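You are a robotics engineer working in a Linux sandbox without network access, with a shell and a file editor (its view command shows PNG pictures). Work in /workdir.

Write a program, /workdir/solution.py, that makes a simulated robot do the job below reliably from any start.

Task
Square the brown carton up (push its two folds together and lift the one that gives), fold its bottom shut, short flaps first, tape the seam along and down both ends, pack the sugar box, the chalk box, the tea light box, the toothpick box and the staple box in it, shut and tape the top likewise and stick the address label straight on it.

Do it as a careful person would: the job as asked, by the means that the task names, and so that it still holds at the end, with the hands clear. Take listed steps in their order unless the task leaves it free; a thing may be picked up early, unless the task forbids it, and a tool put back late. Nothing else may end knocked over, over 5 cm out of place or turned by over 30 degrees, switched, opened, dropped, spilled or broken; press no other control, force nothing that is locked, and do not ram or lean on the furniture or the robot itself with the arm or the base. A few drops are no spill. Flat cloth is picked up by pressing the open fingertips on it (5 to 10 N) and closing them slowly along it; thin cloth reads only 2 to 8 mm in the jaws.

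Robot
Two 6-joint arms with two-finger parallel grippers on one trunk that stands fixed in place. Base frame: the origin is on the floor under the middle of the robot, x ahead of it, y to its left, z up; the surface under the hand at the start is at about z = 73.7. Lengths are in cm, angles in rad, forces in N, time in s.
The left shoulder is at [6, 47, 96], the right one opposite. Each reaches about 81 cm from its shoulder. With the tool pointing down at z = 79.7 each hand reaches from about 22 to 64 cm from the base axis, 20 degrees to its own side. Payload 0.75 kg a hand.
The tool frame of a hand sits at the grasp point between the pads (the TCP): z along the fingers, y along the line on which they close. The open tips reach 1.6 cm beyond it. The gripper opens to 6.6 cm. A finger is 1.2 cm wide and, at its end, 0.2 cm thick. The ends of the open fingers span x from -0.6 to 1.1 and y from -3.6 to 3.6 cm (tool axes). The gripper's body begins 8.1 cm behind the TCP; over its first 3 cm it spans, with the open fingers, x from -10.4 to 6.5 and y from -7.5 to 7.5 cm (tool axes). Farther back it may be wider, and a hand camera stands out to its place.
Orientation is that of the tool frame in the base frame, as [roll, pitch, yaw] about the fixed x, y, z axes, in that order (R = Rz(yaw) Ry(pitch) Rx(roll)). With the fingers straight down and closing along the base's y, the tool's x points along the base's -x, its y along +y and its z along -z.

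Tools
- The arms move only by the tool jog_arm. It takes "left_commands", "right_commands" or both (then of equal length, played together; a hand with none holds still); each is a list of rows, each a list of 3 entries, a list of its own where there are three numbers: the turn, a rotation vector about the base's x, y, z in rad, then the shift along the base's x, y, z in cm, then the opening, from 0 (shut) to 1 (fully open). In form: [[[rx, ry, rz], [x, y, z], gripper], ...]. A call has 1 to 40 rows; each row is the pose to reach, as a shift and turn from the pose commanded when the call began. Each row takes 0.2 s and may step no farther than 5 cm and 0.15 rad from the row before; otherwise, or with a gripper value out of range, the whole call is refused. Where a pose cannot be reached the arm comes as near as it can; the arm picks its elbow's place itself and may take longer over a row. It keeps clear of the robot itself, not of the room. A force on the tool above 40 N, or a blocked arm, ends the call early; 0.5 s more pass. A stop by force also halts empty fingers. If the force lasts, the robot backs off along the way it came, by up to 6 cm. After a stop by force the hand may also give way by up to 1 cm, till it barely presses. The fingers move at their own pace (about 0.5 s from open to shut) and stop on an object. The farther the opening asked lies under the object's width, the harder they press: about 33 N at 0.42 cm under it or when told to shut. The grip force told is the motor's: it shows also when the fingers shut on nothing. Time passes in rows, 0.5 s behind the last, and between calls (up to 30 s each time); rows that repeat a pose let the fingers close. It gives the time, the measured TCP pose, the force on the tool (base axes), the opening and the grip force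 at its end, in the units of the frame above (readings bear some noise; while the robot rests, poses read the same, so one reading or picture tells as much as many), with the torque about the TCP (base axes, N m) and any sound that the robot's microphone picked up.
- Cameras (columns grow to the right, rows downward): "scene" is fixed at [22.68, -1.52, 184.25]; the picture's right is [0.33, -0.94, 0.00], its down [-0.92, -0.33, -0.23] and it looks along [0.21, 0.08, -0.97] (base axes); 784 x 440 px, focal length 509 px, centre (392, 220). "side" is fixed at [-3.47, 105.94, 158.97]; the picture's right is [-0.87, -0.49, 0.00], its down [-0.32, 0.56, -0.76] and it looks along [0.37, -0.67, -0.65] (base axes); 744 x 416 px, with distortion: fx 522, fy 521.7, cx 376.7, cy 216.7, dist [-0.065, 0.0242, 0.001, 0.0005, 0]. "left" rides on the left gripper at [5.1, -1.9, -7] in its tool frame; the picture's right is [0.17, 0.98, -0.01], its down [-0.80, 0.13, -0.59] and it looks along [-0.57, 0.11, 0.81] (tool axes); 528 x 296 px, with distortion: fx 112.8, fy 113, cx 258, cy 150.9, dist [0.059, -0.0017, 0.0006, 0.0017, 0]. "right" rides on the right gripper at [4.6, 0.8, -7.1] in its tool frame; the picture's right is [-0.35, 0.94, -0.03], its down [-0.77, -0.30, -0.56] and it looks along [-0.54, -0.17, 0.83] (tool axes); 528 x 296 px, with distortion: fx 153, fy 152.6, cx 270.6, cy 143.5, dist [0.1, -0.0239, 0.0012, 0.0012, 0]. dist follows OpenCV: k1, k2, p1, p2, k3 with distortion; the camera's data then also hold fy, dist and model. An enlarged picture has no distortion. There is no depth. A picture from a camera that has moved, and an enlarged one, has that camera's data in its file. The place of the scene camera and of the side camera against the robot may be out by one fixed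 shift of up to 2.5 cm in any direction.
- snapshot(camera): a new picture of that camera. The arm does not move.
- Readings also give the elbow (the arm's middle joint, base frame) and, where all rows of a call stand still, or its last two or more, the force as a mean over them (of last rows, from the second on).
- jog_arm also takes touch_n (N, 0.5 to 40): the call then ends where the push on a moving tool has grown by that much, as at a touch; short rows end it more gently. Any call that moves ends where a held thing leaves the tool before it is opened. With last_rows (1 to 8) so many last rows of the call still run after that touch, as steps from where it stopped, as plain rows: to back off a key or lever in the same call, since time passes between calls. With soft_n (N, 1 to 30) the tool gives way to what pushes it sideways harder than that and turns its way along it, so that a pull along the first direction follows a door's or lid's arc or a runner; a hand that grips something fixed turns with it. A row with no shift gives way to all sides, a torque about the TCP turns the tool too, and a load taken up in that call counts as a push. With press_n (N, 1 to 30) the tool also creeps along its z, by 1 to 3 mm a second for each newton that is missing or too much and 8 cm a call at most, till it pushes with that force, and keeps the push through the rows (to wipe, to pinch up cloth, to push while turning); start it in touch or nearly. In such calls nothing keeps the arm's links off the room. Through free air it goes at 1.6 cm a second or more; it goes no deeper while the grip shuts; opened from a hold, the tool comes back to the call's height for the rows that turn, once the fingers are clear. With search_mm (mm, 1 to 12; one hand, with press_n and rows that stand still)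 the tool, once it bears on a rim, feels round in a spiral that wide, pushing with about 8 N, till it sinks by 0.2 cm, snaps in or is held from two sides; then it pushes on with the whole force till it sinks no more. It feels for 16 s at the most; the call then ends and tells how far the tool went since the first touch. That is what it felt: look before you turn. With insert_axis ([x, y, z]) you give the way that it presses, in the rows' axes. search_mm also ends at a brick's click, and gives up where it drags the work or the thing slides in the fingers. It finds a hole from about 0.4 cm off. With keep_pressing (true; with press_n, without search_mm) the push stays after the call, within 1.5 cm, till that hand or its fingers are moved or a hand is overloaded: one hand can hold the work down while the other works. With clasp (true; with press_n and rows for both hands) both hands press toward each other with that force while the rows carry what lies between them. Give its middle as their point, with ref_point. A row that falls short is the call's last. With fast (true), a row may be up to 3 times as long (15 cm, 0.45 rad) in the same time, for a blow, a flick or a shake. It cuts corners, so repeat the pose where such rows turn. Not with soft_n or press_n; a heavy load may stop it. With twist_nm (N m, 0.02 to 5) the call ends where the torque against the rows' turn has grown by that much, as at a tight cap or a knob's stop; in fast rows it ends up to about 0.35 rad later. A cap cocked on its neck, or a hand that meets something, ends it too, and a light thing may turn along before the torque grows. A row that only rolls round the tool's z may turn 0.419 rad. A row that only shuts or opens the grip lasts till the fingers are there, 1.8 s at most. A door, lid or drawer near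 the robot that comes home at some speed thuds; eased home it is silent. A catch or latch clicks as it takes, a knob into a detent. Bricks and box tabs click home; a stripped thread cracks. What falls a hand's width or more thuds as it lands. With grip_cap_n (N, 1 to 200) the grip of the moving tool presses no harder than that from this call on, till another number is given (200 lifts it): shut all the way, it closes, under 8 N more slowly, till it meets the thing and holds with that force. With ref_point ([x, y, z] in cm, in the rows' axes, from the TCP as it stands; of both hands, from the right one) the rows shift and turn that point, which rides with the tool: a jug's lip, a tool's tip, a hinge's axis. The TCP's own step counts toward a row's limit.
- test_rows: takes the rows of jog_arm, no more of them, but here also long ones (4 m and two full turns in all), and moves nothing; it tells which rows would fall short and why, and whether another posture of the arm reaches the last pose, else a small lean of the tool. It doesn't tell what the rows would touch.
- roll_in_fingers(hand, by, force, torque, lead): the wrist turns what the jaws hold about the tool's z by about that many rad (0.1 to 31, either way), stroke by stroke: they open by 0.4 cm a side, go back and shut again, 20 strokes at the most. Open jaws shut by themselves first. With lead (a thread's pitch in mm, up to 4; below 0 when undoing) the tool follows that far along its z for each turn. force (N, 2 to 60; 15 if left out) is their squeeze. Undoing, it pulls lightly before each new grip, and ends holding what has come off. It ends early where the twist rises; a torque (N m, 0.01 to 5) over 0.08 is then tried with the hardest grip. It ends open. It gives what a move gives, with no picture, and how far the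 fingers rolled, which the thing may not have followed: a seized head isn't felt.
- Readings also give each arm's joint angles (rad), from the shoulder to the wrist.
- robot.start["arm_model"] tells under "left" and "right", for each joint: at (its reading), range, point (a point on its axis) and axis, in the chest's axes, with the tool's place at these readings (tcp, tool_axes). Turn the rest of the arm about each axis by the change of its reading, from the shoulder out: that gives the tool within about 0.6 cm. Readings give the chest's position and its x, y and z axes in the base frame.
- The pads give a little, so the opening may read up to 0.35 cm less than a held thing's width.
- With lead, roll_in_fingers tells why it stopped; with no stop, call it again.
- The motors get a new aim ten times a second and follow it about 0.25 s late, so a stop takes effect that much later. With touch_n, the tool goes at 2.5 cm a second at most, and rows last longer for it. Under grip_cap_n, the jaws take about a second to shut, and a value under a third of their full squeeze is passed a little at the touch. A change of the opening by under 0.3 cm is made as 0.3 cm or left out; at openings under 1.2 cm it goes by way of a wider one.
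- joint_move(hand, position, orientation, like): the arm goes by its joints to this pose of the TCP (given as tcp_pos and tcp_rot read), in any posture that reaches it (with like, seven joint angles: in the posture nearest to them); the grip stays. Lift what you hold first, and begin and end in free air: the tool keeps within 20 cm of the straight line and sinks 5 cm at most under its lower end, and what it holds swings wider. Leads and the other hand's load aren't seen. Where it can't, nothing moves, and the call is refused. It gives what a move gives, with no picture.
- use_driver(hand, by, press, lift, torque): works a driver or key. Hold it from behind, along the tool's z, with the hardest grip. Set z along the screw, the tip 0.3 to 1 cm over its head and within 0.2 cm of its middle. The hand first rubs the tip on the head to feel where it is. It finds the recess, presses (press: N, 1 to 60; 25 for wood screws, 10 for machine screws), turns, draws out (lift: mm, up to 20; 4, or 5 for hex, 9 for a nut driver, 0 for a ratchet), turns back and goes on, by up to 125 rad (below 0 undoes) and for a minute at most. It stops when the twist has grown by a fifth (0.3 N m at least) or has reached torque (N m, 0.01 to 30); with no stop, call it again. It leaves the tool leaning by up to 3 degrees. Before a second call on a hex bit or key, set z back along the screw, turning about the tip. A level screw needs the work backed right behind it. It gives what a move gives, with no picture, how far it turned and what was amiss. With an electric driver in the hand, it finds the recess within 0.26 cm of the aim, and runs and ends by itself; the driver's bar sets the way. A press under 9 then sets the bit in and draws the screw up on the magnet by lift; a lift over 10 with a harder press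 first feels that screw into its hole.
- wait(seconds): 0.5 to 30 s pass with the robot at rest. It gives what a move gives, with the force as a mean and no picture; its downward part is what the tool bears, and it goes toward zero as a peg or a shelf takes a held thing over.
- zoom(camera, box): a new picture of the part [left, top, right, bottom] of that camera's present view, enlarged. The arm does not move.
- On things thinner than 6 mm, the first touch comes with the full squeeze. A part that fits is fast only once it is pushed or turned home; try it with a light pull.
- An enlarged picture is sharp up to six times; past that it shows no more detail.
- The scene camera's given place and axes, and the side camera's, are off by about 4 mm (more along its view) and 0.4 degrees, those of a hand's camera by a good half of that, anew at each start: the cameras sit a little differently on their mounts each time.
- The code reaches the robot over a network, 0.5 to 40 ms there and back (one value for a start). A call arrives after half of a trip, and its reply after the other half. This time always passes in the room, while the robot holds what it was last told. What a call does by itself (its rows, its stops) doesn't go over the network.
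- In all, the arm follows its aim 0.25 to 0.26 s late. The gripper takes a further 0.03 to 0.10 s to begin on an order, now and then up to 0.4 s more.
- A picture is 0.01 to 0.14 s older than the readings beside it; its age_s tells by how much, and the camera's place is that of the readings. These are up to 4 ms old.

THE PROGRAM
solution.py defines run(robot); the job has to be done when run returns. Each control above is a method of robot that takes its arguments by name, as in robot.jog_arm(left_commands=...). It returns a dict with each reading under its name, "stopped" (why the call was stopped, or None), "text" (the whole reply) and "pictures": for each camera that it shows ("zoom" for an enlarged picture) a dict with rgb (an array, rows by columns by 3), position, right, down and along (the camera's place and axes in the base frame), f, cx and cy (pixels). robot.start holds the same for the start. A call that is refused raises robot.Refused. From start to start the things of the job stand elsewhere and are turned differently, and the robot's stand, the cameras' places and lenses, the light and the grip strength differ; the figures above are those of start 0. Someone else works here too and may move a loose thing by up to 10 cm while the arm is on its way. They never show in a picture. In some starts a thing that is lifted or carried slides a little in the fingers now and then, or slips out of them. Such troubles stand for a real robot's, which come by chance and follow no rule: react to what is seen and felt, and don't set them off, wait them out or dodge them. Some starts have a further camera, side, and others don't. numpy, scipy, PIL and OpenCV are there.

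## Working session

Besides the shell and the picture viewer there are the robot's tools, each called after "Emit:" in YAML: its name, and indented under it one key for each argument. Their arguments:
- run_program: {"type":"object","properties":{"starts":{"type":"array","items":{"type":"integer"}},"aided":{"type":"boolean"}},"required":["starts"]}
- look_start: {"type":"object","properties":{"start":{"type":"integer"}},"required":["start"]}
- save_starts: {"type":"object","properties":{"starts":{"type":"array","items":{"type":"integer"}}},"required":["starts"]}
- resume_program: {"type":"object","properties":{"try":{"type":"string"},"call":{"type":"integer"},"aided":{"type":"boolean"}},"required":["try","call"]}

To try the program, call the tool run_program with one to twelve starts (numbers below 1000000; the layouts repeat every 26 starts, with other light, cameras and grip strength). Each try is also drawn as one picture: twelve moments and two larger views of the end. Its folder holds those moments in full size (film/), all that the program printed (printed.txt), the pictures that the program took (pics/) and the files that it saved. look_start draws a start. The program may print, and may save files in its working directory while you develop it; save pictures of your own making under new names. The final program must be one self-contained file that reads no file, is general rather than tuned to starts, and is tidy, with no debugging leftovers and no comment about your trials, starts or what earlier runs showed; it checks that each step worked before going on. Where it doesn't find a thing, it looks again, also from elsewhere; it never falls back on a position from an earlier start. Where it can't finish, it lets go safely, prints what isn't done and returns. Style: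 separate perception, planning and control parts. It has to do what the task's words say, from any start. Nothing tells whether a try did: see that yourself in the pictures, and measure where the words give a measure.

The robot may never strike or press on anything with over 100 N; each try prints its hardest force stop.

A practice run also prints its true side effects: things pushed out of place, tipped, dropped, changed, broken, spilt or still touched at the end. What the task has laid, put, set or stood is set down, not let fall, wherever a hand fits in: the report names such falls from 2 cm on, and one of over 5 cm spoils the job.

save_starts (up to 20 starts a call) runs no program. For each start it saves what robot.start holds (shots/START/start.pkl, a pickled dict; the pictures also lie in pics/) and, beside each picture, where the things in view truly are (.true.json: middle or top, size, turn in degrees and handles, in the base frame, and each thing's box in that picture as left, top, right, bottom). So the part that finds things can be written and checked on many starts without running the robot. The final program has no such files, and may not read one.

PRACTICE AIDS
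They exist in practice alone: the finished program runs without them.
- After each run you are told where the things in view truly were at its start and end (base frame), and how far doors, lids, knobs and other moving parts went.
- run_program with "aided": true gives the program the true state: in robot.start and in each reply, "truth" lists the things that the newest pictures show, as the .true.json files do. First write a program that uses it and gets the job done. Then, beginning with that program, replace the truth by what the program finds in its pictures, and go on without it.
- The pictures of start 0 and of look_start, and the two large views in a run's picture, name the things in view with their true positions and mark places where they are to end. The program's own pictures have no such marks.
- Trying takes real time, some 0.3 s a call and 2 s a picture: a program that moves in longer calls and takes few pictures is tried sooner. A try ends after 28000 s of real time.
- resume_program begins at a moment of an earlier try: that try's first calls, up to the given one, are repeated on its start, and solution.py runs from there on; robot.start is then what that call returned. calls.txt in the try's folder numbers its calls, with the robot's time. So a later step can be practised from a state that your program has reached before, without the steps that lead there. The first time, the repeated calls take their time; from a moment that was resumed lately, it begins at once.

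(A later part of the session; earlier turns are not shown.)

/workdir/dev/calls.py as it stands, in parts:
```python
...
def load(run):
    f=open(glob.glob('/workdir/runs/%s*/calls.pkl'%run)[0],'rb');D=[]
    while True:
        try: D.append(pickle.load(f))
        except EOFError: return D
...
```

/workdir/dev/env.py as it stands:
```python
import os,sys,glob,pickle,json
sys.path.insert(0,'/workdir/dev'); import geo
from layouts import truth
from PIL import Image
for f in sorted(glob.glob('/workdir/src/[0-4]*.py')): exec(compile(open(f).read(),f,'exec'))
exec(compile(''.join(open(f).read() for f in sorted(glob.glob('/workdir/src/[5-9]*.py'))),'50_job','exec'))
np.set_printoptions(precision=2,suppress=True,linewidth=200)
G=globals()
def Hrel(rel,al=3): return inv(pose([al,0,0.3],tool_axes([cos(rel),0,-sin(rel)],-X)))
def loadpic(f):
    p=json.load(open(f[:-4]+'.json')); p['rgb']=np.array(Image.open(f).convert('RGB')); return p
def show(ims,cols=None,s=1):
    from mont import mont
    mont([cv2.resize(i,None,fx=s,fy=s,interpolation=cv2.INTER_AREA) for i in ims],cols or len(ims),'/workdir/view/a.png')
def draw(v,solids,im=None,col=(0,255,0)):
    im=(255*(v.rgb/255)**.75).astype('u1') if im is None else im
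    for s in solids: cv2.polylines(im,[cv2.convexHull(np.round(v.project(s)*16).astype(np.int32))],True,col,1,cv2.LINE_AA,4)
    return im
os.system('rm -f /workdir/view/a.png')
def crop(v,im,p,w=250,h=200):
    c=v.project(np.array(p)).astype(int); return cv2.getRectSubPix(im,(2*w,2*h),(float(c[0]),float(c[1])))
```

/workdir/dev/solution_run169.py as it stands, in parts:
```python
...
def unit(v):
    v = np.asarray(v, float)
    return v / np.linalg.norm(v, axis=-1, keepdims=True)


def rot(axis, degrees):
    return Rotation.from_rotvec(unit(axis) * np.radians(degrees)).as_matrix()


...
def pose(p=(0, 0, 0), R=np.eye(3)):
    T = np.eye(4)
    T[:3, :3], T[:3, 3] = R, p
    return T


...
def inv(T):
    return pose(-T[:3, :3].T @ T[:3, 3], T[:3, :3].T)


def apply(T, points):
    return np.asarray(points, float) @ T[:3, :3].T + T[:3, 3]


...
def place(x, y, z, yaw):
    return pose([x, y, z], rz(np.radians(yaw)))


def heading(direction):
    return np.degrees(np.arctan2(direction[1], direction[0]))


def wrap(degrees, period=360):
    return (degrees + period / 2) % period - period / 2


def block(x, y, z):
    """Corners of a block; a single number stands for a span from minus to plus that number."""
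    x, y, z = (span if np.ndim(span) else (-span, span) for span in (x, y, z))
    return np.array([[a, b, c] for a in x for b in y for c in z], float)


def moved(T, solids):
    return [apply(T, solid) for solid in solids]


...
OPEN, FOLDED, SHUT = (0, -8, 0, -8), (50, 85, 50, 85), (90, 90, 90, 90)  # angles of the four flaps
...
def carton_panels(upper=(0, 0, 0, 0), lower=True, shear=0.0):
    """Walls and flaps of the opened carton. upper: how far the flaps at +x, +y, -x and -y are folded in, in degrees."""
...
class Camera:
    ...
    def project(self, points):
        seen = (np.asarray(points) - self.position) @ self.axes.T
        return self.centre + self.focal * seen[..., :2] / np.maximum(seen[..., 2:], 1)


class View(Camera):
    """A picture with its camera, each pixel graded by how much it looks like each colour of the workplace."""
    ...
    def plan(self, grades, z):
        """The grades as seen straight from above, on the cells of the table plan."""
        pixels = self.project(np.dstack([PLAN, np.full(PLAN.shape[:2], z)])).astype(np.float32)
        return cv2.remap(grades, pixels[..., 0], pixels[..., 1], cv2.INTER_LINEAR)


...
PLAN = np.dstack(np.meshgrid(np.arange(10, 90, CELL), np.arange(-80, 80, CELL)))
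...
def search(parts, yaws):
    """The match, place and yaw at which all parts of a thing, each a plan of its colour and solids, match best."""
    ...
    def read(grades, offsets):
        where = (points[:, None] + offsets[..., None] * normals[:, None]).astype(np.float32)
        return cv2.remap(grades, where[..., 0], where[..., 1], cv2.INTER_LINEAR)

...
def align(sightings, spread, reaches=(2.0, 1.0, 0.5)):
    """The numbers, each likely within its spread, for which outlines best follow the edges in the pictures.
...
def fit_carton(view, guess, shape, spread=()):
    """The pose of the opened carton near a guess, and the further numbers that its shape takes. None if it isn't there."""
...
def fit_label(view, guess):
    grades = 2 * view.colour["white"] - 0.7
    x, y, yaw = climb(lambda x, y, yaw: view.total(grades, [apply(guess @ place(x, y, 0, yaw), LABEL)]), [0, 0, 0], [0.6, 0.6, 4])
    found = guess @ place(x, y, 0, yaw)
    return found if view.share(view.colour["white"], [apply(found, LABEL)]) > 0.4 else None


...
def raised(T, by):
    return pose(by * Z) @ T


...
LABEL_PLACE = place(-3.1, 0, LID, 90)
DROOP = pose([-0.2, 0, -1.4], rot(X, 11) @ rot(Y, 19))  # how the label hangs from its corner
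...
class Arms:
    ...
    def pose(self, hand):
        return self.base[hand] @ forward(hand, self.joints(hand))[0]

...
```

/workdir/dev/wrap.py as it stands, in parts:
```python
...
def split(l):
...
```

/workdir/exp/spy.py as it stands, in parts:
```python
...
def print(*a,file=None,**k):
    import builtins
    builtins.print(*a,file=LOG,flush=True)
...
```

```bash
cd /workdir; awk '{print $4}' runs/169_start1108/calls.txt | uniq -c | awk '{s+=$1; print s, $1, $2}' | tail -14; ls runs/169_start1108/pics | grep png | tail -40 | tr '\n' ' '; cat dev/ckload.py; cat exp/m3.py; cat dev/b.sh dev/final.sh
```

```text
653 11 jog_arm
654 1 zoom
663 9 jog_arm
665 2 zoom
674 9 jog_arm
681 7 zoom
695 14 jog_arm
697 2 zoom
732 35 jog_arm
740 8 zoom
751 11 jog_arm
757 6 zoom
770 13 jog_arm
776 6 zoom
625_zoom.png 628_zoom.png 637_zoom.png 643_zoom.png 644_zoom.png 654_zoom.png 674_zoom.png 698_zoom.png 710_zoom.png 721_zoom.png 722_zoom.png 732_zoom.png 733_zoom.png 734_zoom.png 735_zoom.png 736_zoom.png 737_zoom.png 738_zoom.png 753_zoom.png 754_zoom.png 791_zoom.png 792_zoom.png 793_zoom.png 794_zoom.png 795_zoom.png 796_zoom.png 797_zoom.png 798_zoom.png 811_zoom.png 812_zoom.png 813_zoom.png 814_zoom.png 815_zoom.png 816_zoom.png 830_zoom.png 831_zoom.png 832_zoom.png 833_zoom.png 834_zoom.png 835_zoom.png exec(open('/workdir/dev/env.py').read())
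def ckload(run,n):
    d=pickle.load(open(glob.glob('/workdir/runs/%s*/ck_%d.pkl'%(run,n))[0],'rb'))
    j=Job.__new__(Job); j.__dict__.update(d[0]); j.work=Workplace(); j.work.__dict__.update(d[4]); return j
def fing(d):
    h=min(HANDS,key=lambda h:np.linalg.norm(d[7][h][:3,3]-d[0]['position'])); return moved(d[7][h],hand_solids(d[5][h+'_opening'])[:2]) if d[2] is None else ()
def pview(run,n=None):
    f=sorted(glob.glob('/workdir/runs/%s*/p%s.pkl'%(run,'*' if n is None else '%04d'%n)))[-1]; d=pickle.load(open(f,'rb')); v=View(*d[:3],fing(d)); v.d=d
    return v.hide(d[6]) if d[2] is not None else v
CKS=[('160_start1064',180,3),('160_start1065',540,6),('160_start1071',175,3),('160_start1072',613,6),('162_start1074',648,6),('162_start1075',216,3),('162_start1084',246,3),('162_start1077',531,6),('149_start1047',560,6)]
CARRYING_TRIES=3
_ro3=Job.roll
def _ro4(s,*a,**k):
    r=_ro3(s,*a,**k)
    if k.get('speed',9)<3.5: log('   aim',np.array(a[-1],float),'bel',s.roller(),gunlog())
    return r
Job.roll=_ro4
_tt=Job.tape_torn; N=[0]
def _tt2(s):
    N[0]+=1; r=_tt(s); log('torn?',r); return r or N[0]==3
Job.tape_torn=_tt2
def main(robot):
    def off(c):
        a=pickle.load(open('/workdir/runs/%s/ck_%d.pkl'%c[:2],'rb'))[1]['reading']; return abs(a['clock']-robot.start['clock'])+np.linalg.norm(np.subtract(a['left_tcp_pos'],robot.start['left_tcp_pos']))
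    c=min(CKS,key=off); log(c,off(c)); j=begin(robot,c[:2]); list(STEPS.values())[c[2]](j); log('done')
#!/bin/bash
# b.sh mainfile : build dev solution from src + spy
cd /workdir; cat src/*.py exp/spy.py "$@" > solution.py; python3 -m py_compile solution.py
#!/bin/bash
cd /workdir; cat src/*.py > solution.py; python3 -m py_compile solution.py && python3 - <<'P'
import re,ast,collections
s=open('/workdir/solution.py').read(); c=collections.Counter(re.findall(r'\w+',s)); t=ast.parse(s)
names={n.name for n in ast.walk(t) if isinstance(n,(ast.FunctionDef,ast.ClassDef))}|{n.id for n in ast.walk(t) if isinstance(n,ast.Name) and isinstance(n.ctx,ast.Store)}|{a.asname or a.name for n in ast.walk(t) if isinstance(n,(ast.Import,ast.ImportFrom)) for a in n.names}|{n.attr for n in ast.walk(t) if isinstance(n,ast.Attribute) and isinstance(n.ctx,ast.Store)}
print('unused',[n for n in names if c[n]<2 and n!='run'])
for f in ast.walk(t):
    if isinstance(f,ast.FunctionDef):
        st={n.id for n in ast.walk(f) if isinstance(n,ast.Name) and isinstance(n.ctx,ast.Store)}|{a.arg for a in f.args.args}; ld={n.id for n in ast.walk(f) if isinstance(n,ast.Name) and isinstance(n.ctx,ast.Load)}
        if st-ld-{'_','self'}: print('local',f.name,st-ld-{'_','self'})
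L=s.split('\n'); print(len(L),'lines; over 140:',sum(len(l)>140 for l in L),'max',max(map(len,L)),'; 3 blank lines:',len(re.findall(r'\n\n\n\n',s)), '; short gaps:',re.findall(r'[^\n]\n\n?(?=((?:def|class) \w+))',s))
P
```

```bash
cd /workdir; cat > /tmp/lab.py <<'E'
import glob,json,numpy as np,cv2,sys
from PIL import Image
# the picture of the label hanging over the carton: last picture of the run of ~7 zooms before the 2 + long gap
ims=[]
for d in sorted(glob.glob('/workdir/runs/169_*')):
    ns=sorted(int(f.split('/')[-1].split('_')[0]) for f in glob.glob(d+'/pics/*_zoom.json'))
    gaps=[i for i in range(1,len(ns)) if 33<=ns[i]-ns[i-1]<=44]
    i=gaps[-1]-1
    while ns[i]-ns[i-1]==1: i-=1
    print(d[-4:],ns[i-10:i+4])
E
python3 /tmp/lab.py; python3 - <<'E'
from PIL import Image
import numpy as np
d='/workdir/runs/169_start1108/pics/'
ims=[np.array(Image.open(d+'%d_zoom.png'%n).convert('RGB').resize((490,275))) for n in (732,733,734,735,736,737,738,753,754)]
Image.fromarray(np.vstack([np.hstack(ims[i:i+3]) for i in (0,3,6)])).save('/workdir/view/l1108.png')
E
```

```text
1100 [804, 819, 820, 830, 831, 832, 833, 834, 835, 836, 849, 850, 887, 888]
1101 [854, 865, 866, 877, 878, 879, 880, 881, 882, 883, 895, 896, 932, 933]
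1102 [654, 673, 685, 695, 696, 706, 707, 708, 709, 710, 722, 723, 760, 761]
1103 [730, 743, 744, 754, 755, 756, 757, 758, 759, 760, 772, 773, 810, 811]
1104 [636, 658, 671, 681, 682, 692, 693, 694, 695, 696, 707, 708, 745, 746]
1105 [722, 732, 733, 744, 745, 746, 747, 748, 749, 750, 760, 761, 798, 799]
1106 [746, 756, 757, 767, 768, 769, 770, 771, 772, 773, 784, 785, 821, 822]
1107 [710, 719, 720, 731, 732, 733, 734, 735, 736, 737, 751, 752, 789, 790]
1108 [710, 721, 722, 732, 733, 734, 735, 736, 737, 738, 753, 754, 791, 792]
1109 [696, 706, 707, 717, 718, 719, 720, 721, 722, 723, 736, 737, 774, 775]
1110 [707, 724, 737, 746, 747, 757, 758, 759, 760, 761, 777, 778, 815, 816]
1111 [744, 765, 779, 788, 789, 799, 800, 801, 802, 803, 817, 818, 855, 856]
```

View /workdir/view/l1108.png

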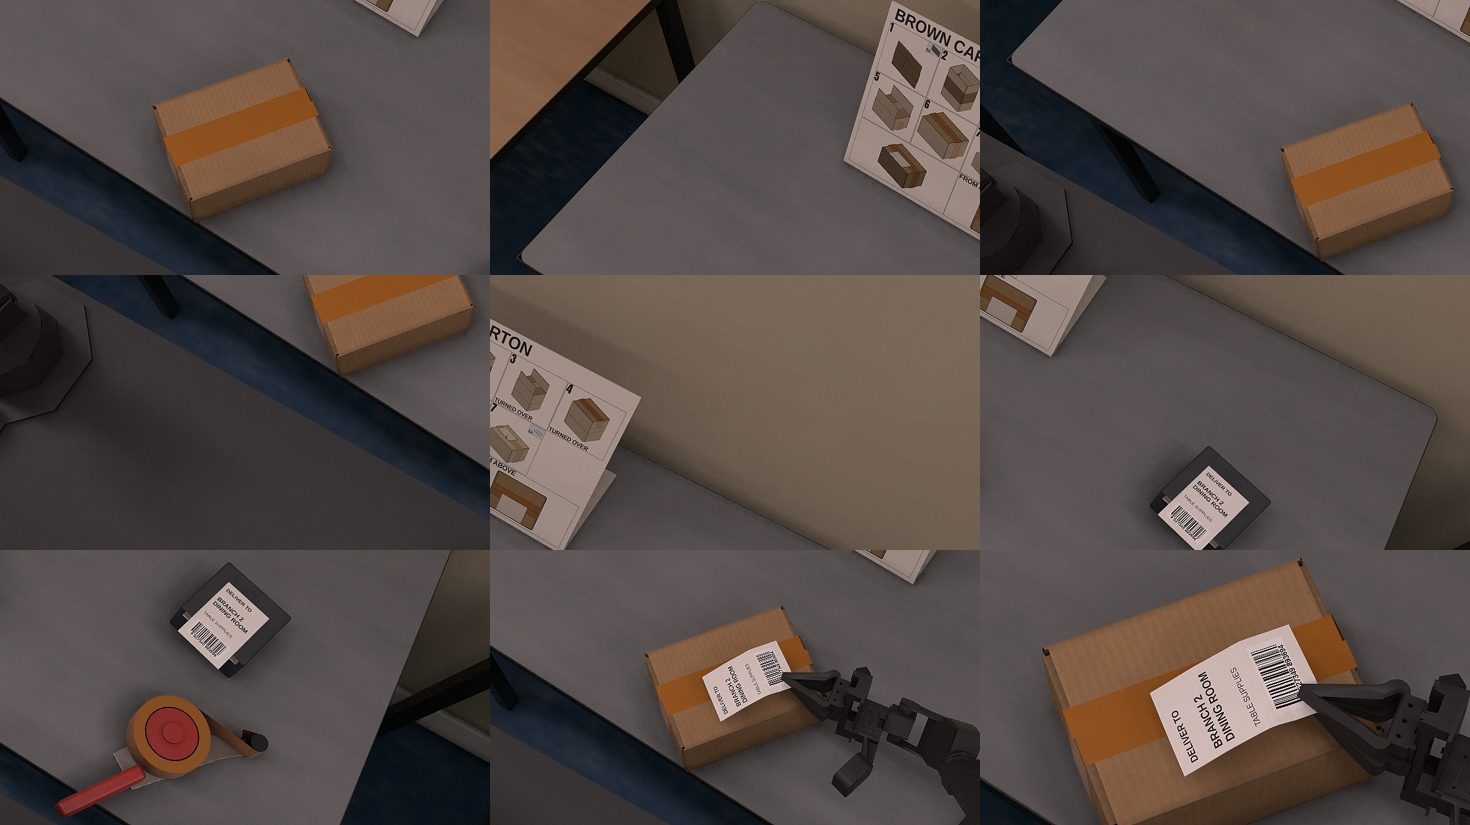

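```bash
cd /workdir; cat dev/env.py | head -20; sed -n 254,270p src/20_sight.py; grep -n "def see_carton" -A16 src/50_job.py; grep -n "def settle" -A16 src/40_arms.py; grep -n "def go" -A45 src/40_arms.py; cat runs/169_start1108/pics/754_zoom.json; ls -d runs/16[0-9]_* | wc -l; ls runs/168_start1099 | head -30 | tr '\n' ' '
```

```text
import os,sys,glob,pickle,json
sys.path.insert(0,'/workdir/dev'); import geo
from layouts import truth
from PIL import Image
for f in sorted(glob.glob('/workdir/src/[0-4]*.py')): exec(compile(open(f).read(),f,'exec'))
exec(compile(''.join(open(f).read() for f in sorted(glob.glob('/workdir/src/[5-9]*.py'))),'50_job','exec'))
np.set_printoptions(precision=2,suppress=True,linewidth=200)
G=globals()
def Hrel(rel,al=3): return inv(pose([al,0,0.3],tool_axes([cos(rel),0,-sin(rel)],-X)))
def loadpic(f):
    p=json.load(open(f[:-4]+'.json')); p['rgb']=np.array(Image.open(f).convert('RGB')); return p
def show(ims,cols=None,s=1):
    from mont import mont
    mont([cv2.resize(i,None,fx=s,fy=s,interpolation=cv2.INTER_AREA) for i in ims],cols or len(ims),'/workdir/view/a.png')
def draw(v,solids,im=None,col=(0,255,0)):
    im=(255*(v.rgb/255)**.75).astype('u1') if im is None else im
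    for s in solids: cv2.polylines(im,[cv2.convexHull(np.round(v.project(s)*16).astype(np.int32))],True,col,1,cv2.LINE_AA,4)
    return im
os.system('rm -f /workdir/view/a.png')
def crop(v,im,p,w=250,h=200):
def fit_carton(view, guess, shape, spread=()):
    """The pose of the opened carton near a guess, and the further numbers that its shape takes. None if it isn't there."""
    def outlined(start):
        sighting = card_sighting(view, lambda x, y, yaw, *more: moved(start @ place(x, y, 0, yaw), shape(*more)))
        (x, y, yaw, *more), agreed = align([sighting], [2, 2, 6, *spread])
        return agreed, start @ place(x, y, 0, yaw), more

    tape = view.colour["amber"] * ramp(view.light, 0.6, 0.8)  # shaded card is as deep in colour, but darker
    solids, grades = shape(*[0] * len(spread)), (2 * view.colour["brown"] - tape - 1) * view.open
    x, y, yaw = climb(lambda x, y, yaw: view.total(grades, moved(guess @ place(x, y, 0, yaw), solids)), [0, 0, 0], [3, 3, 8], 1)
    rough = guess @ place(x, y, 0, yaw)
    agreed, found, more = max(map(outlined, [rough, guess] if apart(rough, guess) > 1.2 else [rough]), key=lambda fit: fit[0])
    enough = 12 if travel_time(found, guess, 1.5, 4) < 1 else 25
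    card = (view.colour["brown"] - 4 * view.colour["table"] * (1 - view.colour["brown"])) * view.open
    return (found, more) if agreed > enough and view.total(card, moved(found, shape(*more))) > 0 else None


181:    def see_carton(self, flaps):
182-        """Finds the upright carton, whose upper flaps should stand at about these angles, and returns their angles."""
183-        found = self.find_carton(self.carton, lambda shear, *more: carton_panels(np.add(flaps, more), self.foot > LID + 1, shear),
184-                                 [4] + [25] * 4)
185-        check(found, "the carton does not stand as it should")
186-        self.carton = found[0]
187-        return np.add(flaps, found[1][1:])
188-
189-    # Handling the boxes
190-
191-    def reach_for_box(self, name, limits):
192-        """Brings the open left fingers down round a box. Returns the tool's pose, and that in the box's frame."""
193-        arms, work = self.arms, self.work
194-        arms.gap["left"], hovering = FULL_OPENING, None
195-        for _ in range(4):
196-            grasp, hold = first(box_grasps(work, name, **limits), f"the {name} cannot be gripped where it lies now")
197-            if hovering is not None and travel_time(grasp, hovering, 1.5, 17) < 1:
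200:    def settle(self, *hands, within=0.2, tries=3):
201-        """Corrects the commands of hands till they read what is aimed at, unless something holds them off."""
202-        for _ in range(tries):
203-            errors = {hand: self.tip(hand) - apply(self.aim[hand], TIP) for hand in hands}
204-            off = [hand for hand, error in errors.items() if np.linalg.norm(error) > within and self.force(hand) @ unit(error) < 9]
205-            if not off:
206-                return
207-            for hand in off:
208-                q = self.joints(hand)
209-                self.trim[hand] = self.trim[hand] + 0.8 * (self.solve(hand, self.aim[hand], q) - q)
210-            self.move(**{hand: self.aim[hand] for hand in off})
211-
212-    def descend(self, hand, path, speed):
213-        """Lowers a hand along a path. False if it comes down on something."""
214-        self.go(hand, path, speed=speed)
215-        if self.overshoot(hand)[2] > 0.6:
216-            self.settle(hand, within=0.6, tries=2)
176:    def go(self, hand, goal=None, gap=None, push=None, **options):
177-        """move for one hand."""
178-        self.move(**{hand: self.aim[hand] if goal is None else goal}, gap=None if gap is None else {hand: gap},
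179-                  push=None if push is None else {hand: np.asarray(push, float)}, **options)
180-
181-    def shift(self, hand, by, **options):
182-        self.go(hand, pose(by) @ self.aim[hand], **options)
183-
184-    def bear(self, hand, force, deepest=2.5):
185-        """Lowers a hand till it bears on something with a force. False if it finds nothing so near."""
186-        while deepest > 0 and self.force(hand)[2] < force - 1:
187-            step = np.clip(0.05 * (force - self.force(hand)[2]), 0.15, 0.35)
188-            self.shift(hand, -step * Z)
189-            deepest -= step
190-        return deepest > 0
191-
192-    def draw_in(self, hand):
193-        """Bends the elbow of an arm that is stretched too far to lift its burden."""
194-        route = [self.joints(hand)]
195-        while shoulder_torque(hand, route[-1], self.burden[hand]) > LIFTING_TORQUE:
196-            route.append(route[-1] + [0, 0, 0.03, 0, 0, 0])
197-        if route[1:]:
198-            self.follow(**{hand: route})
199-
200-    def settle(self, *hands, within=0.2, tries=3):
201-        """Corrects the commands of hands till they read what is aimed at, unless something holds them off."""
202-        for _ in range(tries):
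203-            errors = {hand: self.tip(hand) - apply(self.aim[hand], TIP) for hand in hands}
204-            off = [hand for hand, error in errors.items() if np.linalg.norm(error) > within and self.force(hand) @ unit(error) < 9]
205-            if not off:
206-                return
207-            for hand in off:
208-                q = self.joints(hand)
209-                self.trim[hand] = self.trim[hand] + 0.8 * (self.solve(hand, self.aim[hand], q) - q)
210-            self.move(**{hand: self.aim[hand] for hand in off})
211-
212-    def descend(self, hand, path, speed):
213-        """Lowers a hand along a path. False if it comes down on something."""
214-        self.go(hand, path, speed=speed)
215-        if self.overshoot(hand)[2] > 0.6:
216-            self.settle(hand, within=0.6, tries=2)
217-        return self.overshoot(hand)[2] < 0.85
{"position": [-3.25, -18.98, 207.85], "right": [0.4838, -0.8752, 0.0], "down": [-0.7829, -0.4327, -0.4471], "along": [0.3913, 0.2163, -0.8945], "f": 2820.7, "cx": 396.7, "cy": 28.7, "age_s": 0.042}65
calls.txt ck_165.pkl ck_229.pkl ck_327.pkl ck_549.pkl ck_600.pkl ck_71.pkl ck_710.pkl ck_764.pkl ck_770.pkl film film.png log.txt p0009.pkl p0012.pkl p0015.pkl p0018.pkl p0021.pkl p0024.pkl p0027.pkl p0030.pkl p0033.pkl p0037.pkl p0040.pkl p0043.pkl p0046.pkl p0049.pkl p0052.pkl p0056.pkl p0059.pkl 
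```

```bash
cd /workdir; grep -n "labelling" src/*.py | head -3; cat > /tmp/lab2.py <<'E'
exec(open('/workdir/dev/env.py').read())
out=[]
for d in sorted(glob.glob('/workdir/runs/16[02389]_*')):
    ns=sorted(int(f.split('/')[-1].split('_')[0]) for f in glob.glob(d+'/pics/*_zoom.json'))
    gaps=[i for i in range(2,len(ns)-1) if 35<=ns[i]-ns[i-1]<=40 and ns[i-1]-ns[i-2]==1 and ns[i]>600]
    if not gaps: print(d,'none'); continue
    i=gaps[-1]
    try:
        P=[loadpic(d+'/pics/%03d_zoom.png'%n) for n in ns[i-2:i+2]]
    except Exception as e: print(d,e); continue
    g=View(P[0]).grey
    V=[View(p,grey=g) for p in P]
    def cart(v):
        b=v.plan(np.maximum(np.maximum(v.colour['brown'],v.colour['amber']),v.colour['white']*0.8),84)
        b[:, :40]=0
        m,x,y,yaw=search([(b*(np.hypot(PLAN[...,0]-41,PLAN[...,1]-4.4)<19),[block(7.9,10.9,1)])],range(40,66,4))
        guess=place(x,y,79.4,yaw)
        r=fit_carton(v,guess,lambda z:[p+[0,0,z] for p in carton_panels(SHUT,False)],[1.5])
        return r[0]@pose([0,0,r[1][0]])
    try:
        c1=cart(V[2])
        c0=fit_carton(V[0],c1,lambda:carton_panels(SHUT,False))[0]
    except Exception as e: print(d,'carton',e); continue
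    fin=fit_label(V[3],c1@LABEL_PLACE); over=raised(c0@LABEL_PLACE,7); h=fit_label(V[1],over@DROOP)
    if fin is None or h is None: print(d,'nolabel'); continue
    e=wrap(heading(fin[:3,0])-heading(c1[:3,1])); old=wrap(heading(h[:3,1])-90-heading(c0[:3,1]))
    print(d[-13:],'final %.1f old %.1f cartonturn %.1f'%(e,old,wrap(heading(c1[:3,1])-heading(c0[:3,1]))),'pos',(inv(c1@LABEL_PLACE)@fin)[:2,3],'cam',unit(apply(inv(over),V[1].position))[:2],flush=True)
    out.append((d[-13:],P[1],g,c0,e,old,h))
pickle.dump(out,open('/tmp/lab.pkl','wb'))
E
time python3 /tmp/lab2.py
```

```text
src/30_plan.py:15:           "labelling": ((41, 6, 53), (3, 0), 9)}
src/58_job_run.py:49:        goal = self.work.bench("labelling", self.foot)
160_start1052 final 0.1 old 0.2 cartonturn -1.4 pos [-0.31 -0.11] cam [0.31 0.14]
/workdir/runs/160_start1055 none
160_start1063 final -0.1 old -1.0 cartonturn -1.3 pos [-0.33  0.09] cam [0.14 0.09]
160_start1064 final -0.7 old 0.2 cartonturn 1.6 pos [-0.22 -0.11] cam [ 0.18 -0.05]
160_start1065 final 2.1 old 0.2 cartonturn -3.8 pos [-0.26  0.14] cam [0.19 0.13]
160_start1066 final 0.7 old -1.3 cartonturn -1.7 pos [-0.18  0.11] cam [0.08 0.1 ]
160_start1067 final 0.7 old -0.8 cartonturn -0.2 pos [0.22 0.1 ] cam [0.19 0.05]
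160_start1068 final 0.3 old -0.7 cartonturn 1.4 pos [-0.09  0.08] cam [0.32 0.08]
160_start1069 final 1.6 old -0.2 cartonturn -0.7 pos [0.45 0.07] cam [0.29 0.06]
160_start1070 final -0.6 old -0.2 cartonturn -2.2 pos [-0.11 -0.15] cam [ 0.29 -0.11]
160_start1071 final 3.0 old -3.2 cartonturn 0.3 pos [-0.81  0.25] cam [-0.29  0.01]
160_start1072 final -0.7 old -0.6 cartonturn -2.6 pos [-0.31 -0.32] cam [ 0.19 -0.14]
162_start1073 final 0.2 old -1.1 cartonturn -0.2 pos [-0.06 -0.16] cam [0.39 0.02]
162_start1074 final -1.2 old 0.4 cartonturn -2.4 pos [-0.17 -0.29] cam [ 0.27 -0.32]
162_start1075 final -0.2 old -0.6 cartonturn 0.2 pos [-0.27 -0.28] cam [ 0.25 -0.  ]
/workdir/runs/162_start1076 none
162_start1077 final 2.6 old -2.6 cartonturn -0.9 pos [-0.49  0.09] cam [0.34 0.11]
/workdir/runs/162_start1078 none
162_start1079 final 0.6 old 0.3 cartonturn -0.8 pos [-0.23 -0.  ] cam [ 0.21 -0.05]
162_start1080 final 1.2 old -0.4 cartonturn -0.6 pos [-0.57 -0.1 ] cam [0.31 0.  ]
162_start1081 final 1.5 old 0.9 cartonturn -1.1 pos [-0.25  0.06] cam [0.12 0.03]
162_start1082 final 3.2 old -3.4 cartonturn -1.7 pos [-0.36  0.06] cam [0.19 0.02]
162_start1083 final 1.0 old -2.7 cartonturn -1.6 pos [-0.56  0.09] cam [-0.19 -0.07]
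162_start1084 final -0.1 old -0.2 cartonturn -3.2 pos [-0.11 -0.14] cam [ 0.23 -0.03]
163_start1085 final 0.7 old -0.6 cartonturn -1.4 pos [-0.24  0.22] cam [0.05 0.24]
163_start1086 final 0.6 old 0.6 cartonturn -1.4 pos [-0.48  0.03] cam [0.27 0.23]
163_start1087 final 0.5 old -0.6 cartonturn -0.1 pos [-0.36 -0.  ] cam [0.17 0.12]
163_start1088 final -0.1 old -0.2 cartonturn -0.5 pos [ 0.07 -0.06] cam [0.01 0.09]
163_start1089 final 3.4 old -3.7 cartonturn -0.4 pos [-0.88  0.29] cam [-0.24  0.36]
163_start1090 final -0.7 old 0.1 cartonturn 0.2 pos [-0.59 -0.26] cam [ 0.24 -0.11]
163_start1091 final -0.3 old -0.7 cartonturn 2.3 pos [-0.25 -0.01] cam [ 0.27 -0.01]
163_start1092 final 0.6 old -0.1 cartonturn -2.7 pos [-0.11  0.2 ] cam [0.21 0.23]
163_start1093 final 1.1 old -0.6 cartonturn -1.3 pos [-0.14 -0.06] cam [0.25 0.02]
163_start1094 final 2.3 old -3.6 cartonturn -1.5 pos [-0.32  0.02] cam [ 0.31 -0.  ]
163_start1095 final 1.4 old -0.9 cartonturn 0.7 pos [-0.18  0.19] cam [0.05 0.21]
163_start1096 final -0.2 old 0.3 cartonturn -1.6 pos [ 0.09 -0.11] cam [ 0.3  -0.21]
168_start1034 final -0.1 old -0.4 cartonturn -2.4 pos [-0.34 -0.13] cam [-0.19 -0.06]
168_start1047 final -0.1 old -6.0 cartonturn -0.9 pos [-0.73  0.21] cam [-0.15  0.  ]
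168_start1064 final -0.3 old 0.9 cartonturn 4.2 pos [-0.55 -0.27] cam [ 0.18 -0.04]
168_start1065 final 3.4 old -2.4 cartonturn 2.9 pos [-0.43  0.3 ] cam [0.19 0.13]
168_start1071 final 1.4 old -0.1 cartonturn 0.4 pos [-0.31 -0.03] cam [-0.29  0.02]
168_start1072 final 0.3 old -0.5 cartonturn -1.9 pos [-0.36 -0.05] cam [ 0.19 -0.14]
168_start1074 final -0.9 old 0.5 cartonturn -3.5 pos [-0.08 -0.35] cam [ 0.27 -0.32]
168_start1084 final -0.5 old 0.5 cartonturn -1.8 pos [-0.43 -0.23] cam [ 0.24 -0.03]
168_start1089 final 0.2 old -2.5 cartonturn -1.2 pos [-0.73  0.14] cam [-0.24  0.36]
168_start1097 final 0.5 old 0.5 cartonturn -4.6 pos [-0.6   0.09] cam [0.16 0.32]
168_start1098 final -0.0 old -0.6 cartonturn -0.2 pos [-0.01  0.03] cam [0.15 0.19]
168_start1099 final 0.1 old -3.4 cartonturn -1.6 pos [-0.12 -0.04] cam [ 0.21 -0.07]
169_start1100 final -1.1 old -0.3 cartonturn 0.0 pos [ 0.37 -0.23] cam [ 0.27 -0.33]
169_start1101 final 1.2 old -0.4 cartonturn -1.2 pos [-0.57  0.17] cam [-0.09  0.42]
169_start1102 final 0.3 old -0.6 cartonturn -3.9 pos [ 0.43 -0.16] cam [ 0.27 -0.19]
169_start1103 final 2.2 old -2.8 cartonturn 1.1 pos [-0.44  0.08] cam [ 0.36 -0.03]
169_start1104 final -0.3 old 1.1 cartonturn -2.1 pos [-0.11  0.14] cam [0.27 0.13]
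169_start1105 final -0.6 old 0.3 cartonturn 3.9 pos [-0.18 -0.13] cam [ 0.26 -0.19]
169_start1106 final -0.6 old 0.1 cartonturn -1.2 pos [-0.5  -0.12] cam [ 0.33 -0.19]
169_start1107 final 1.7 old 0.3 cartonturn 0.5 pos [-0.32  0.06] cam [-0.09  0.02]
169_start1108 final 4.4 old -0.9 cartonturn 0.3 pos [0.04 0.53] cam [0.14 0.36]
169_start1109 final 1.2 old -3.0 cartonturn -2.6 pos [-0.7  -0.09] cam [ 0.27 -0.17]
169_start1110 final 2.3 old -3.0 cartonturn -0.2 pos [0.29 0.55] cam [0.15 0.02]
169_start1111 final 1.3 old -0.5 cartonturn 3.0 pos [-0.06 -0.01] cam [0.16 0.08]
real	0m29.725s
user	0m28.669s
sys	0m0.550s
```

```bash
cd /workdir; cat > /tmp/lab3.py <<'E'
exec(open('/workdir/dev/env.py').read())
D=pickle.load(open('/tmp/lab.pkl','rb'))
D.sort(key=lambda d:d[4]+d[5])
ims=[]
for name,p,g,c0,e,old,h in D[:6]+[d for d in D if d[4]>2.2][:6]+D[24:30]+D[-6:]:
    v=View(p,grey=g); over=raised(c0@LABEL_PLACE,7)
    U,W=np.meshgrid(np.arange(-8,8,.065),np.arange(6.5,-6.5,-.065))
    px=v.project(apply(over,np.dstack([U,W,0*U]).reshape(-1,3))).reshape(*U.shape,2).astype('f4')
    im=cv2.remap(p['rgb'],px[...,0],px[...,1],1); im=(255*(im/np.percentile(im,99.5)).clip(0,1)**.8).astype('u1')
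    cv2.rectangle(im,(int(2.3/.065),int(2.7/.065)),(int(13.7/.065),int(10.3/.065)),(0,255,0),1)
    cv2.putText(im,'%s e%.1f o%.1f'%(name[:3]+name[-4:],e,old),(3,14),0,.45,(255,255,0),1); ims.append(im)
show(ims,6)
E
python3 /tmp/lab3.py
```

```text
(no output)
```

View /workdir/view/a.png

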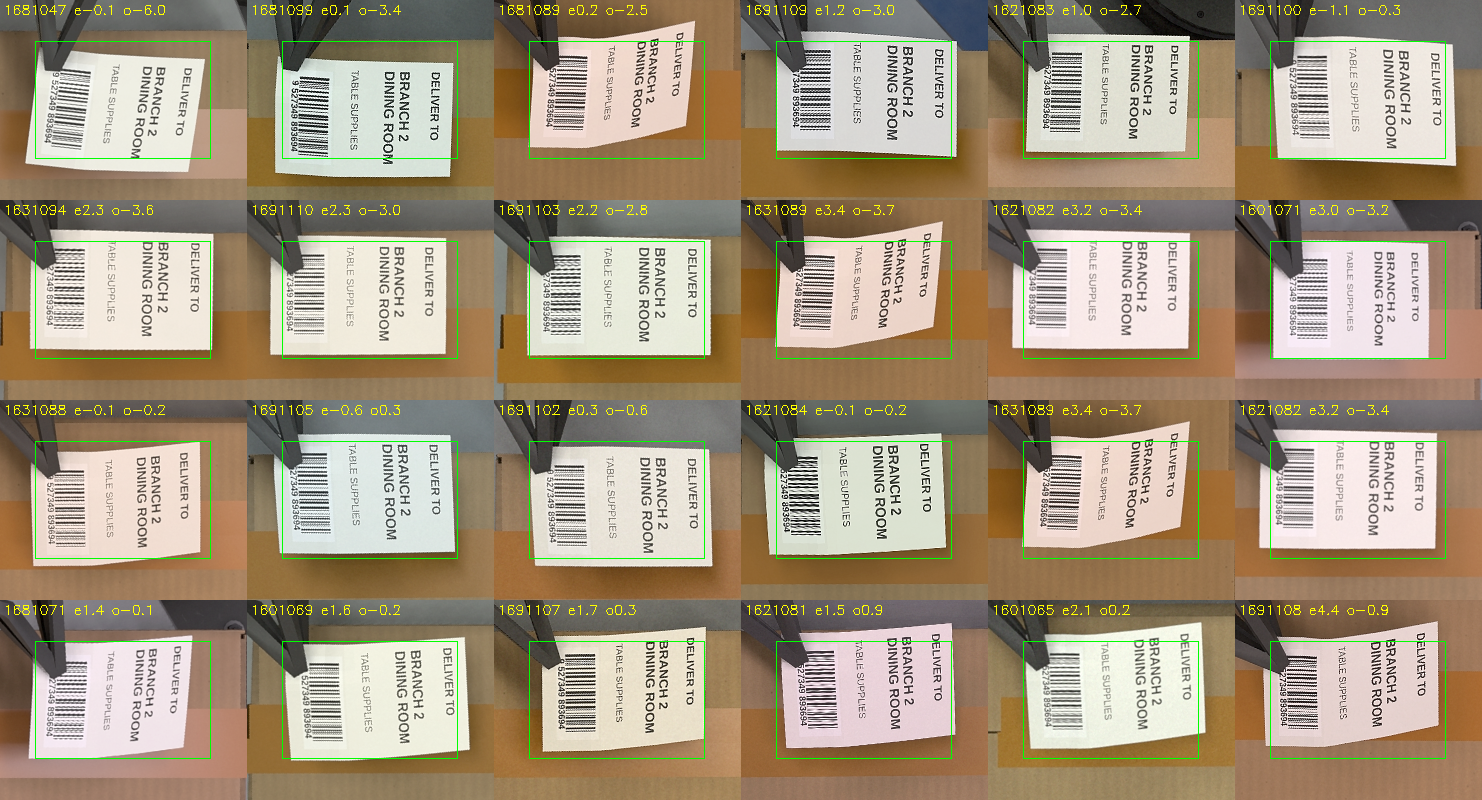

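```bash
cd /workdir; cat > /tmp/lab4.py <<'E'
exec(open('/workdir/dev/env.py').read())
D=pickle.load(open('/tmp/lab.pkl','rb'))
def hanging(roll,pitch,b1,b2,t1):
    T=pose([-5.7,0,0],rot(X,roll)@rot(Y,pitch)); out=[]
    for b,t in ((b1,t1),(b2,0),(0,0)):
        out.append(apply(T,block((0,3.8),3.8,0.0))); T=T@pose([3.8,0,0],rot(Y,b)@rot(X,t))
    return out
R=[]
for name,p,g,c0,e,old,h in D:
    v=View(p,grey=g); over=raised(c0@LABEL_PLACE,7)
    white=cv2.morphologyEx(v.colour['white'],cv2.MORPH_CLOSE,np.ones((7,7)))
    start=place(*h[:2,3]+0.3*over[:2,0],over[2,3],heading(over[:3,0]))
    def model(x,y,yaw,roll,pitch,b1,b2,t1,z): return moved(start@place(x,y,z,yaw),hanging(5+roll,3+pitch,20+b1,5+b2,t1))
    n,ag=align([(v,white,1-white,model)],[2,2,15,15,8,20,8,0.01,1],(1.5,0.8,0.4))
    R.append([e+old,old,*n,ag]); print(name,np.array(R[-1]))
R=np.array(R); np.save('/tmp/R.npy',R)
print('none',R[:,0].mean(),R[:,0].std(),'old',(R[:,0]-R[:,1]).mean(),(R[:,0]-R[:,1]).std(),'new',(R[:,0]-R[:,4]).mean(),(R[:,0]-R[:,4]).std())
print(np.sort(R[:,0]-R[:,4]))
for cols in ([4],[4,5],[1,4],[1,5],[1,4,5],[1,4,5,6,7]):
    A=np.c_[R[:,cols],np.ones(len(R))]; w=np.linalg.lstsq(A,R[:,0],rcond=None)[0]; r=R[:,0]-A@w; print(cols,w,r.std(),abs(r).max())
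E
time python3 /tmp/lab4.py
```

```text
160_start1052 [ 0.36  0.23  0.06  0.    1.07  3.82  0.57 -6.09 -0.28  0.    0.48 36.  ]
160_start1063 [-1.12 -0.99 -0.07 -0.04  0.22  4.09 -1.68 -5.19 -0.33  0.    0.35 36.  ]
160_start1064 [-0.45  0.22 -0.09 -0.16  1.37  3.53 -1.87 -6.42 -0.52  0.    0.41 36.  ]
160_start1065 [ 2.34  0.23  0.01  0.04  1.01  4.9  -0.48 -6.   -0.61  0.    0.65 35.5 ]
160_start1066 [-0.61 -1.32 -0.13  0.04  0.35  3.86 -1.78 -6.08 -0.69  0.    0.55 36.  ]
160_start1067 [-0.15 -0.83 -0.04 -0.07 -0.09  4.86 -1.35 -5.66 -0.46  0.    0.47 36.  ]
160_start1068 [-0.34 -0.65  0.06 -0.05  0.83  3.72 -0.85 -5.11 -0.01 -0.    0.36 36.  ]
160_start1069 [ 1.41 -0.22  0.1  -0.06  0.74  2.94 -0.15 -7.15 -0.7  -0.    0.6  36.  ]
160_start1070 [-0.85 -0.24 -0.01 -0.24  0.6   3.96 -0.83 -6.86 -0.54 -0.    0.35 36.  ]
160_start1071 [-0.21 -3.22 -0.41  0.09 -0.33 -6.16 -3.5  -2.01  0.79 -0.    0.87 35.  ]
160_start1072 [-1.23 -0.55 -0.07 -0.25  0.14  4.65 -2.22 -5.88 -0.22  0.    0.34 36.5 ]
162_start1073 [-0.93 -1.13  0.05 -0.13 -0.44  4.9  -0.8  -5.43 -0.18 -0.    0.3  36.  ]
162_start1074 [-0.85  0.37  0.04 -0.57 -0.53  6.89 -1.61 -9.49 -0.11  0.    0.62 35.  ]
162_start1075 [-0.84 -0.61  0.01 -0.15  0.32  3.62 -0.33 -7.26 -0.83  0.    0.56 36.  ]
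162_start1077 [ 0.01 -2.6   0.21  0.32  1.15 -7.61 -0.28 -8.72 -0.66 -0.    0.99 36.  ]
162_start1079 [ 0.94  0.34 -0.07 -0.18  0.8   5.13 -1.09 -5.91 -0.55  0.    0.32 36.  ]
162_start1080 [ 0.87 -0.37 -0.06 -0.12  0.64  3.75 -0.75 -5.86 -0.37 -0.    0.34 36.  ]
162_start1081 [ 2.33  0.86 -0.09 -0.12  1.46  5.44 -1.41 -4.52 -0.4   0.    0.15 36.  ]
162_start1082 [-0.24 -3.44 -0.09  0.01 -0.81 -4.72 -3.86 -6.92 -0.   -0.    0.65 36.  ]
162_start1083 [-1.69 -2.69 -0.43 -0.15 -0.66  0.78 -2.35 -4.2   0.13  0.    0.39 35.5 ]
162_start1084 [-0.27 -0.18 -0.08 -0.14  0.6   4.04 -0.71 -6.72 -0.63 -0.    0.3  36.  ]
163_start1085 [ 0.03 -0.62 -0.18  0.17  0.99  4.48 -1.84 -5.35 -0.75  0.    0.52 36.  ]
163_start1086 [ 1.19  0.57 -0.    0.11  0.8   4.78 -0.51 -6.12 -0.09  0.    0.43 35.5 ]
163_start1087 [-0.16 -0.63 -0.04  0.    0.55  4.34 -1.45 -5.33 -0.79  0.    0.58 36.  ]
163_start1088 [-0.33 -0.24 -0.17 -0.01  0.82  5.04 -2.18 -4.69 -0.52  0.    0.34 36.5 ]
163_start1089 [-0.26 -3.69 -0.7   0.44 -0.97  4.53 -3.31 -3.39 -0.83  0.    0.56 36.  ]
163_start1090 [-0.58  0.11 -0.05 -0.22  0.89  4.18 -1.52 -6.97 -0.54  0.    0.32 36.  ]
163_start1091 [-0.97 -0.7   0.   -0.16 -0.09  4.88 -0.62 -5.78 -0.54 -0.    0.44 36.  ]
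163_start1092 [ 0.58 -0.06  0.07  0.2   0.75  4.48 -0.71 -4.95 -0.35  0.    0.66 36.5 ]
163_start1093 [ 0.53 -0.56 -0.04 -0.11  0.25  4.43 -0.94 -6.75 -0.46 -0.    0.46 36.  ]
163_start1094 [-1.31 -3.62  0.2   0.03 -0.9  -4.42 -1.37 -9.09 -0.66 -0.    1.07 36.  ]
163_start1095 [ 0.5  -0.92 -0.19  0.19  1.21  4.72 -2.75 -4.18 -0.3   0.    0.54 36.  ]
163_start1096 [ 0.13  0.34 -0.1  -0.28  0.28  5.51 -2.2  -7.57 -0.22  0.    0.21 35.5 ]
168_start1034 [-0.53 -0.38 -0.37 -0.19  0.16  6.01 -2.05 -4.92 -0.55  0.    0.27 36.  ]
168_start1047 [-6.11 -6.01 -0.63 -0.07 -5.4   4.59 -3.22 -5.3  -0.47 -0.    0.64 36.5 ]
168_start1064 [ 0.54  0.87 -0.06 -0.17  1.52  4.87 -1.57 -5.73 -0.53  0.    0.44 36.  ]
168_start1065 [ 0.97 -2.42 -0.02  0.26  1.13 -8.7  -2.42 -8.99 -0.6  -0.    0.71 35.5 ]
168_start1071 [ 1.29 -0.09 -0.55 -0.12  0.42  6.71 -2.95 -3.16 -0.27  0.    0.53 35.5 ]
168_start1072 [-0.14 -0.47 -0.09 -0.23  0.47  4.03 -2.59 -7.55 -0.33  0.    0.36 36.  ]
168_start1074 [-0.42  0.49 -0.05 -0.44 -0.63  6.7  -1.92 -8.84  0.07  0.    0.33 35.5 ]
168_start1084 [-0.05  0.47 -0.08 -0.15  0.6   5.14 -0.35 -6.01 -0.66  0.    0.28 36.  ]
168_start1089 [-2.36 -2.52 -0.67  0.46 -0.66  4.85 -3.16 -3.19 -0.95  0.    0.55 36.  ]
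168_start1097 [ 1.    0.53 -0.02  0.33  0.95  4.85 -0.99 -5.68 -0.3   0.    0.57 36.  ]
168_start1098 [-0.6  -0.58 -0.04  0.15  1.14  4.09 -0.96 -6.87 -0.6   0.    0.84 36.  ]
168_start1099 [-3.34 -3.42 -0.04 -0.17 -3.12  4.23 -1.28 -5.25 -0.36 -0.    0.23 37.5 ]
169_start1100 [ -1.37  -0.32   0.08  -0.62  -1.18   7.08  -1.42 -10.01  -0.14   0.     0.69  36.  ]
169_start1101 [ 0.76 -0.42 -0.34  0.44 -0.2   6.63 -2.44 -3.94 -0.1   0.    0.44 36.  ]
169_start1102 [-0.31 -0.57  0.04 -0.34 -0.13  3.78 -2.09 -9.4  -0.47  0.    0.42 36.  ]
169_start1103 [-0.6  -2.83  0.17 -0.   -0.25 -4.17 -1.09 -6.52 -0.43  0.    0.73 35.5 ]
169_start1104 [ 0.82  1.13  0.01 -0.01  0.68  5.96 -1.05 -4.21  0.13  0.    0.37 36.  ]
169_start1105 [-0.33  0.26 -0.13 -0.25  0.4   5.47 -2.59 -6.24  0.02  0.    0.19 35.5 ]
169_start1106 [-0.5   0.13  0.09 -0.32  0.25  5.56 -0.98 -8.14 -0.52  0.    0.48 35.5 ]
169_start1107 [ 2.03  0.29 -0.29 -0.15  1.07  6.04 -2.15 -3.52 -0.37  0.    0.27 36.  ]
169_start1108 [ 3.44 -0.94 -0.07  0.24 -1.04  5.42 -2.05 -3.97  0.16  0.    0.36 36.  ]
169_start1109 [-1.77 -2.99  0.05 -0.25 -1.26 -1.56 -0.14 -7.63 -0.82  0.    0.63 36.  ]
169_start1110 [-0.74 -3.02 -0.11  0.1  -0.22 -5.58 -4.63 -6.9   0.19 -0.    0.78 35.5 ]
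169_start1111 [ 0.82 -0.51 -0.08 -0.02  1.11  4.13 -1.41 -6.54 -0.63  0.    0.6  36.  ]
none -0.16915065035012553 1.3957858699642458 old 0.7105623264760792 1.2563446414618387 new -0.324156538820345 0.9788501882768211
[-1.82 -1.73 -1.7  -1.47 -1.44 -1.37 -1.34 -1.17 -1.16 -1.15 -1.14 -1.02 -0.99 -0.97 -0.95 -0.88 -0.87 -0.76 -0.72 -0.72 -0.71 -0.71 -0.71 -0.69 -0.65 -0.61 -0.51 -0.5  -0.49 -0.41 -0.35 -0.32 -0.29
 -0.22 -0.19 -0.18 -0.17 -0.16 -0.15 -0.06  0.05  0.12  0.14  0.15  0.21  0.23  0.28  0.39  0.57  0.68  0.71  0.87  0.88  0.96  0.97  1.33  4.48]
[4] [ 0.89 -0.31] 0.9713265517018773 4.675152373108847
[4, 5] [ 0.89  0.02 -0.39] 0.9669931062520581 4.619543477988625
[1, 4] [ 0.2   0.71 -0.11] 0.950284050231732 4.471051470851698
[1, 5] [ 0.86 -0.17  1.15] 0.9841614178834613 4.018486894592383
[1, 4, 5] [ 0.4   0.53 -0.07  0.33] 0.9399997119426586 4.409565273286864
[1, 4, 5, 6, 7] [ 0.79  0.21 -0.18 -0.06  0.24  2.43] 0.8683200354055042 3.7542515794937863
real	0m5.098s
user	0m5.069s
sys	0m0.168s
```

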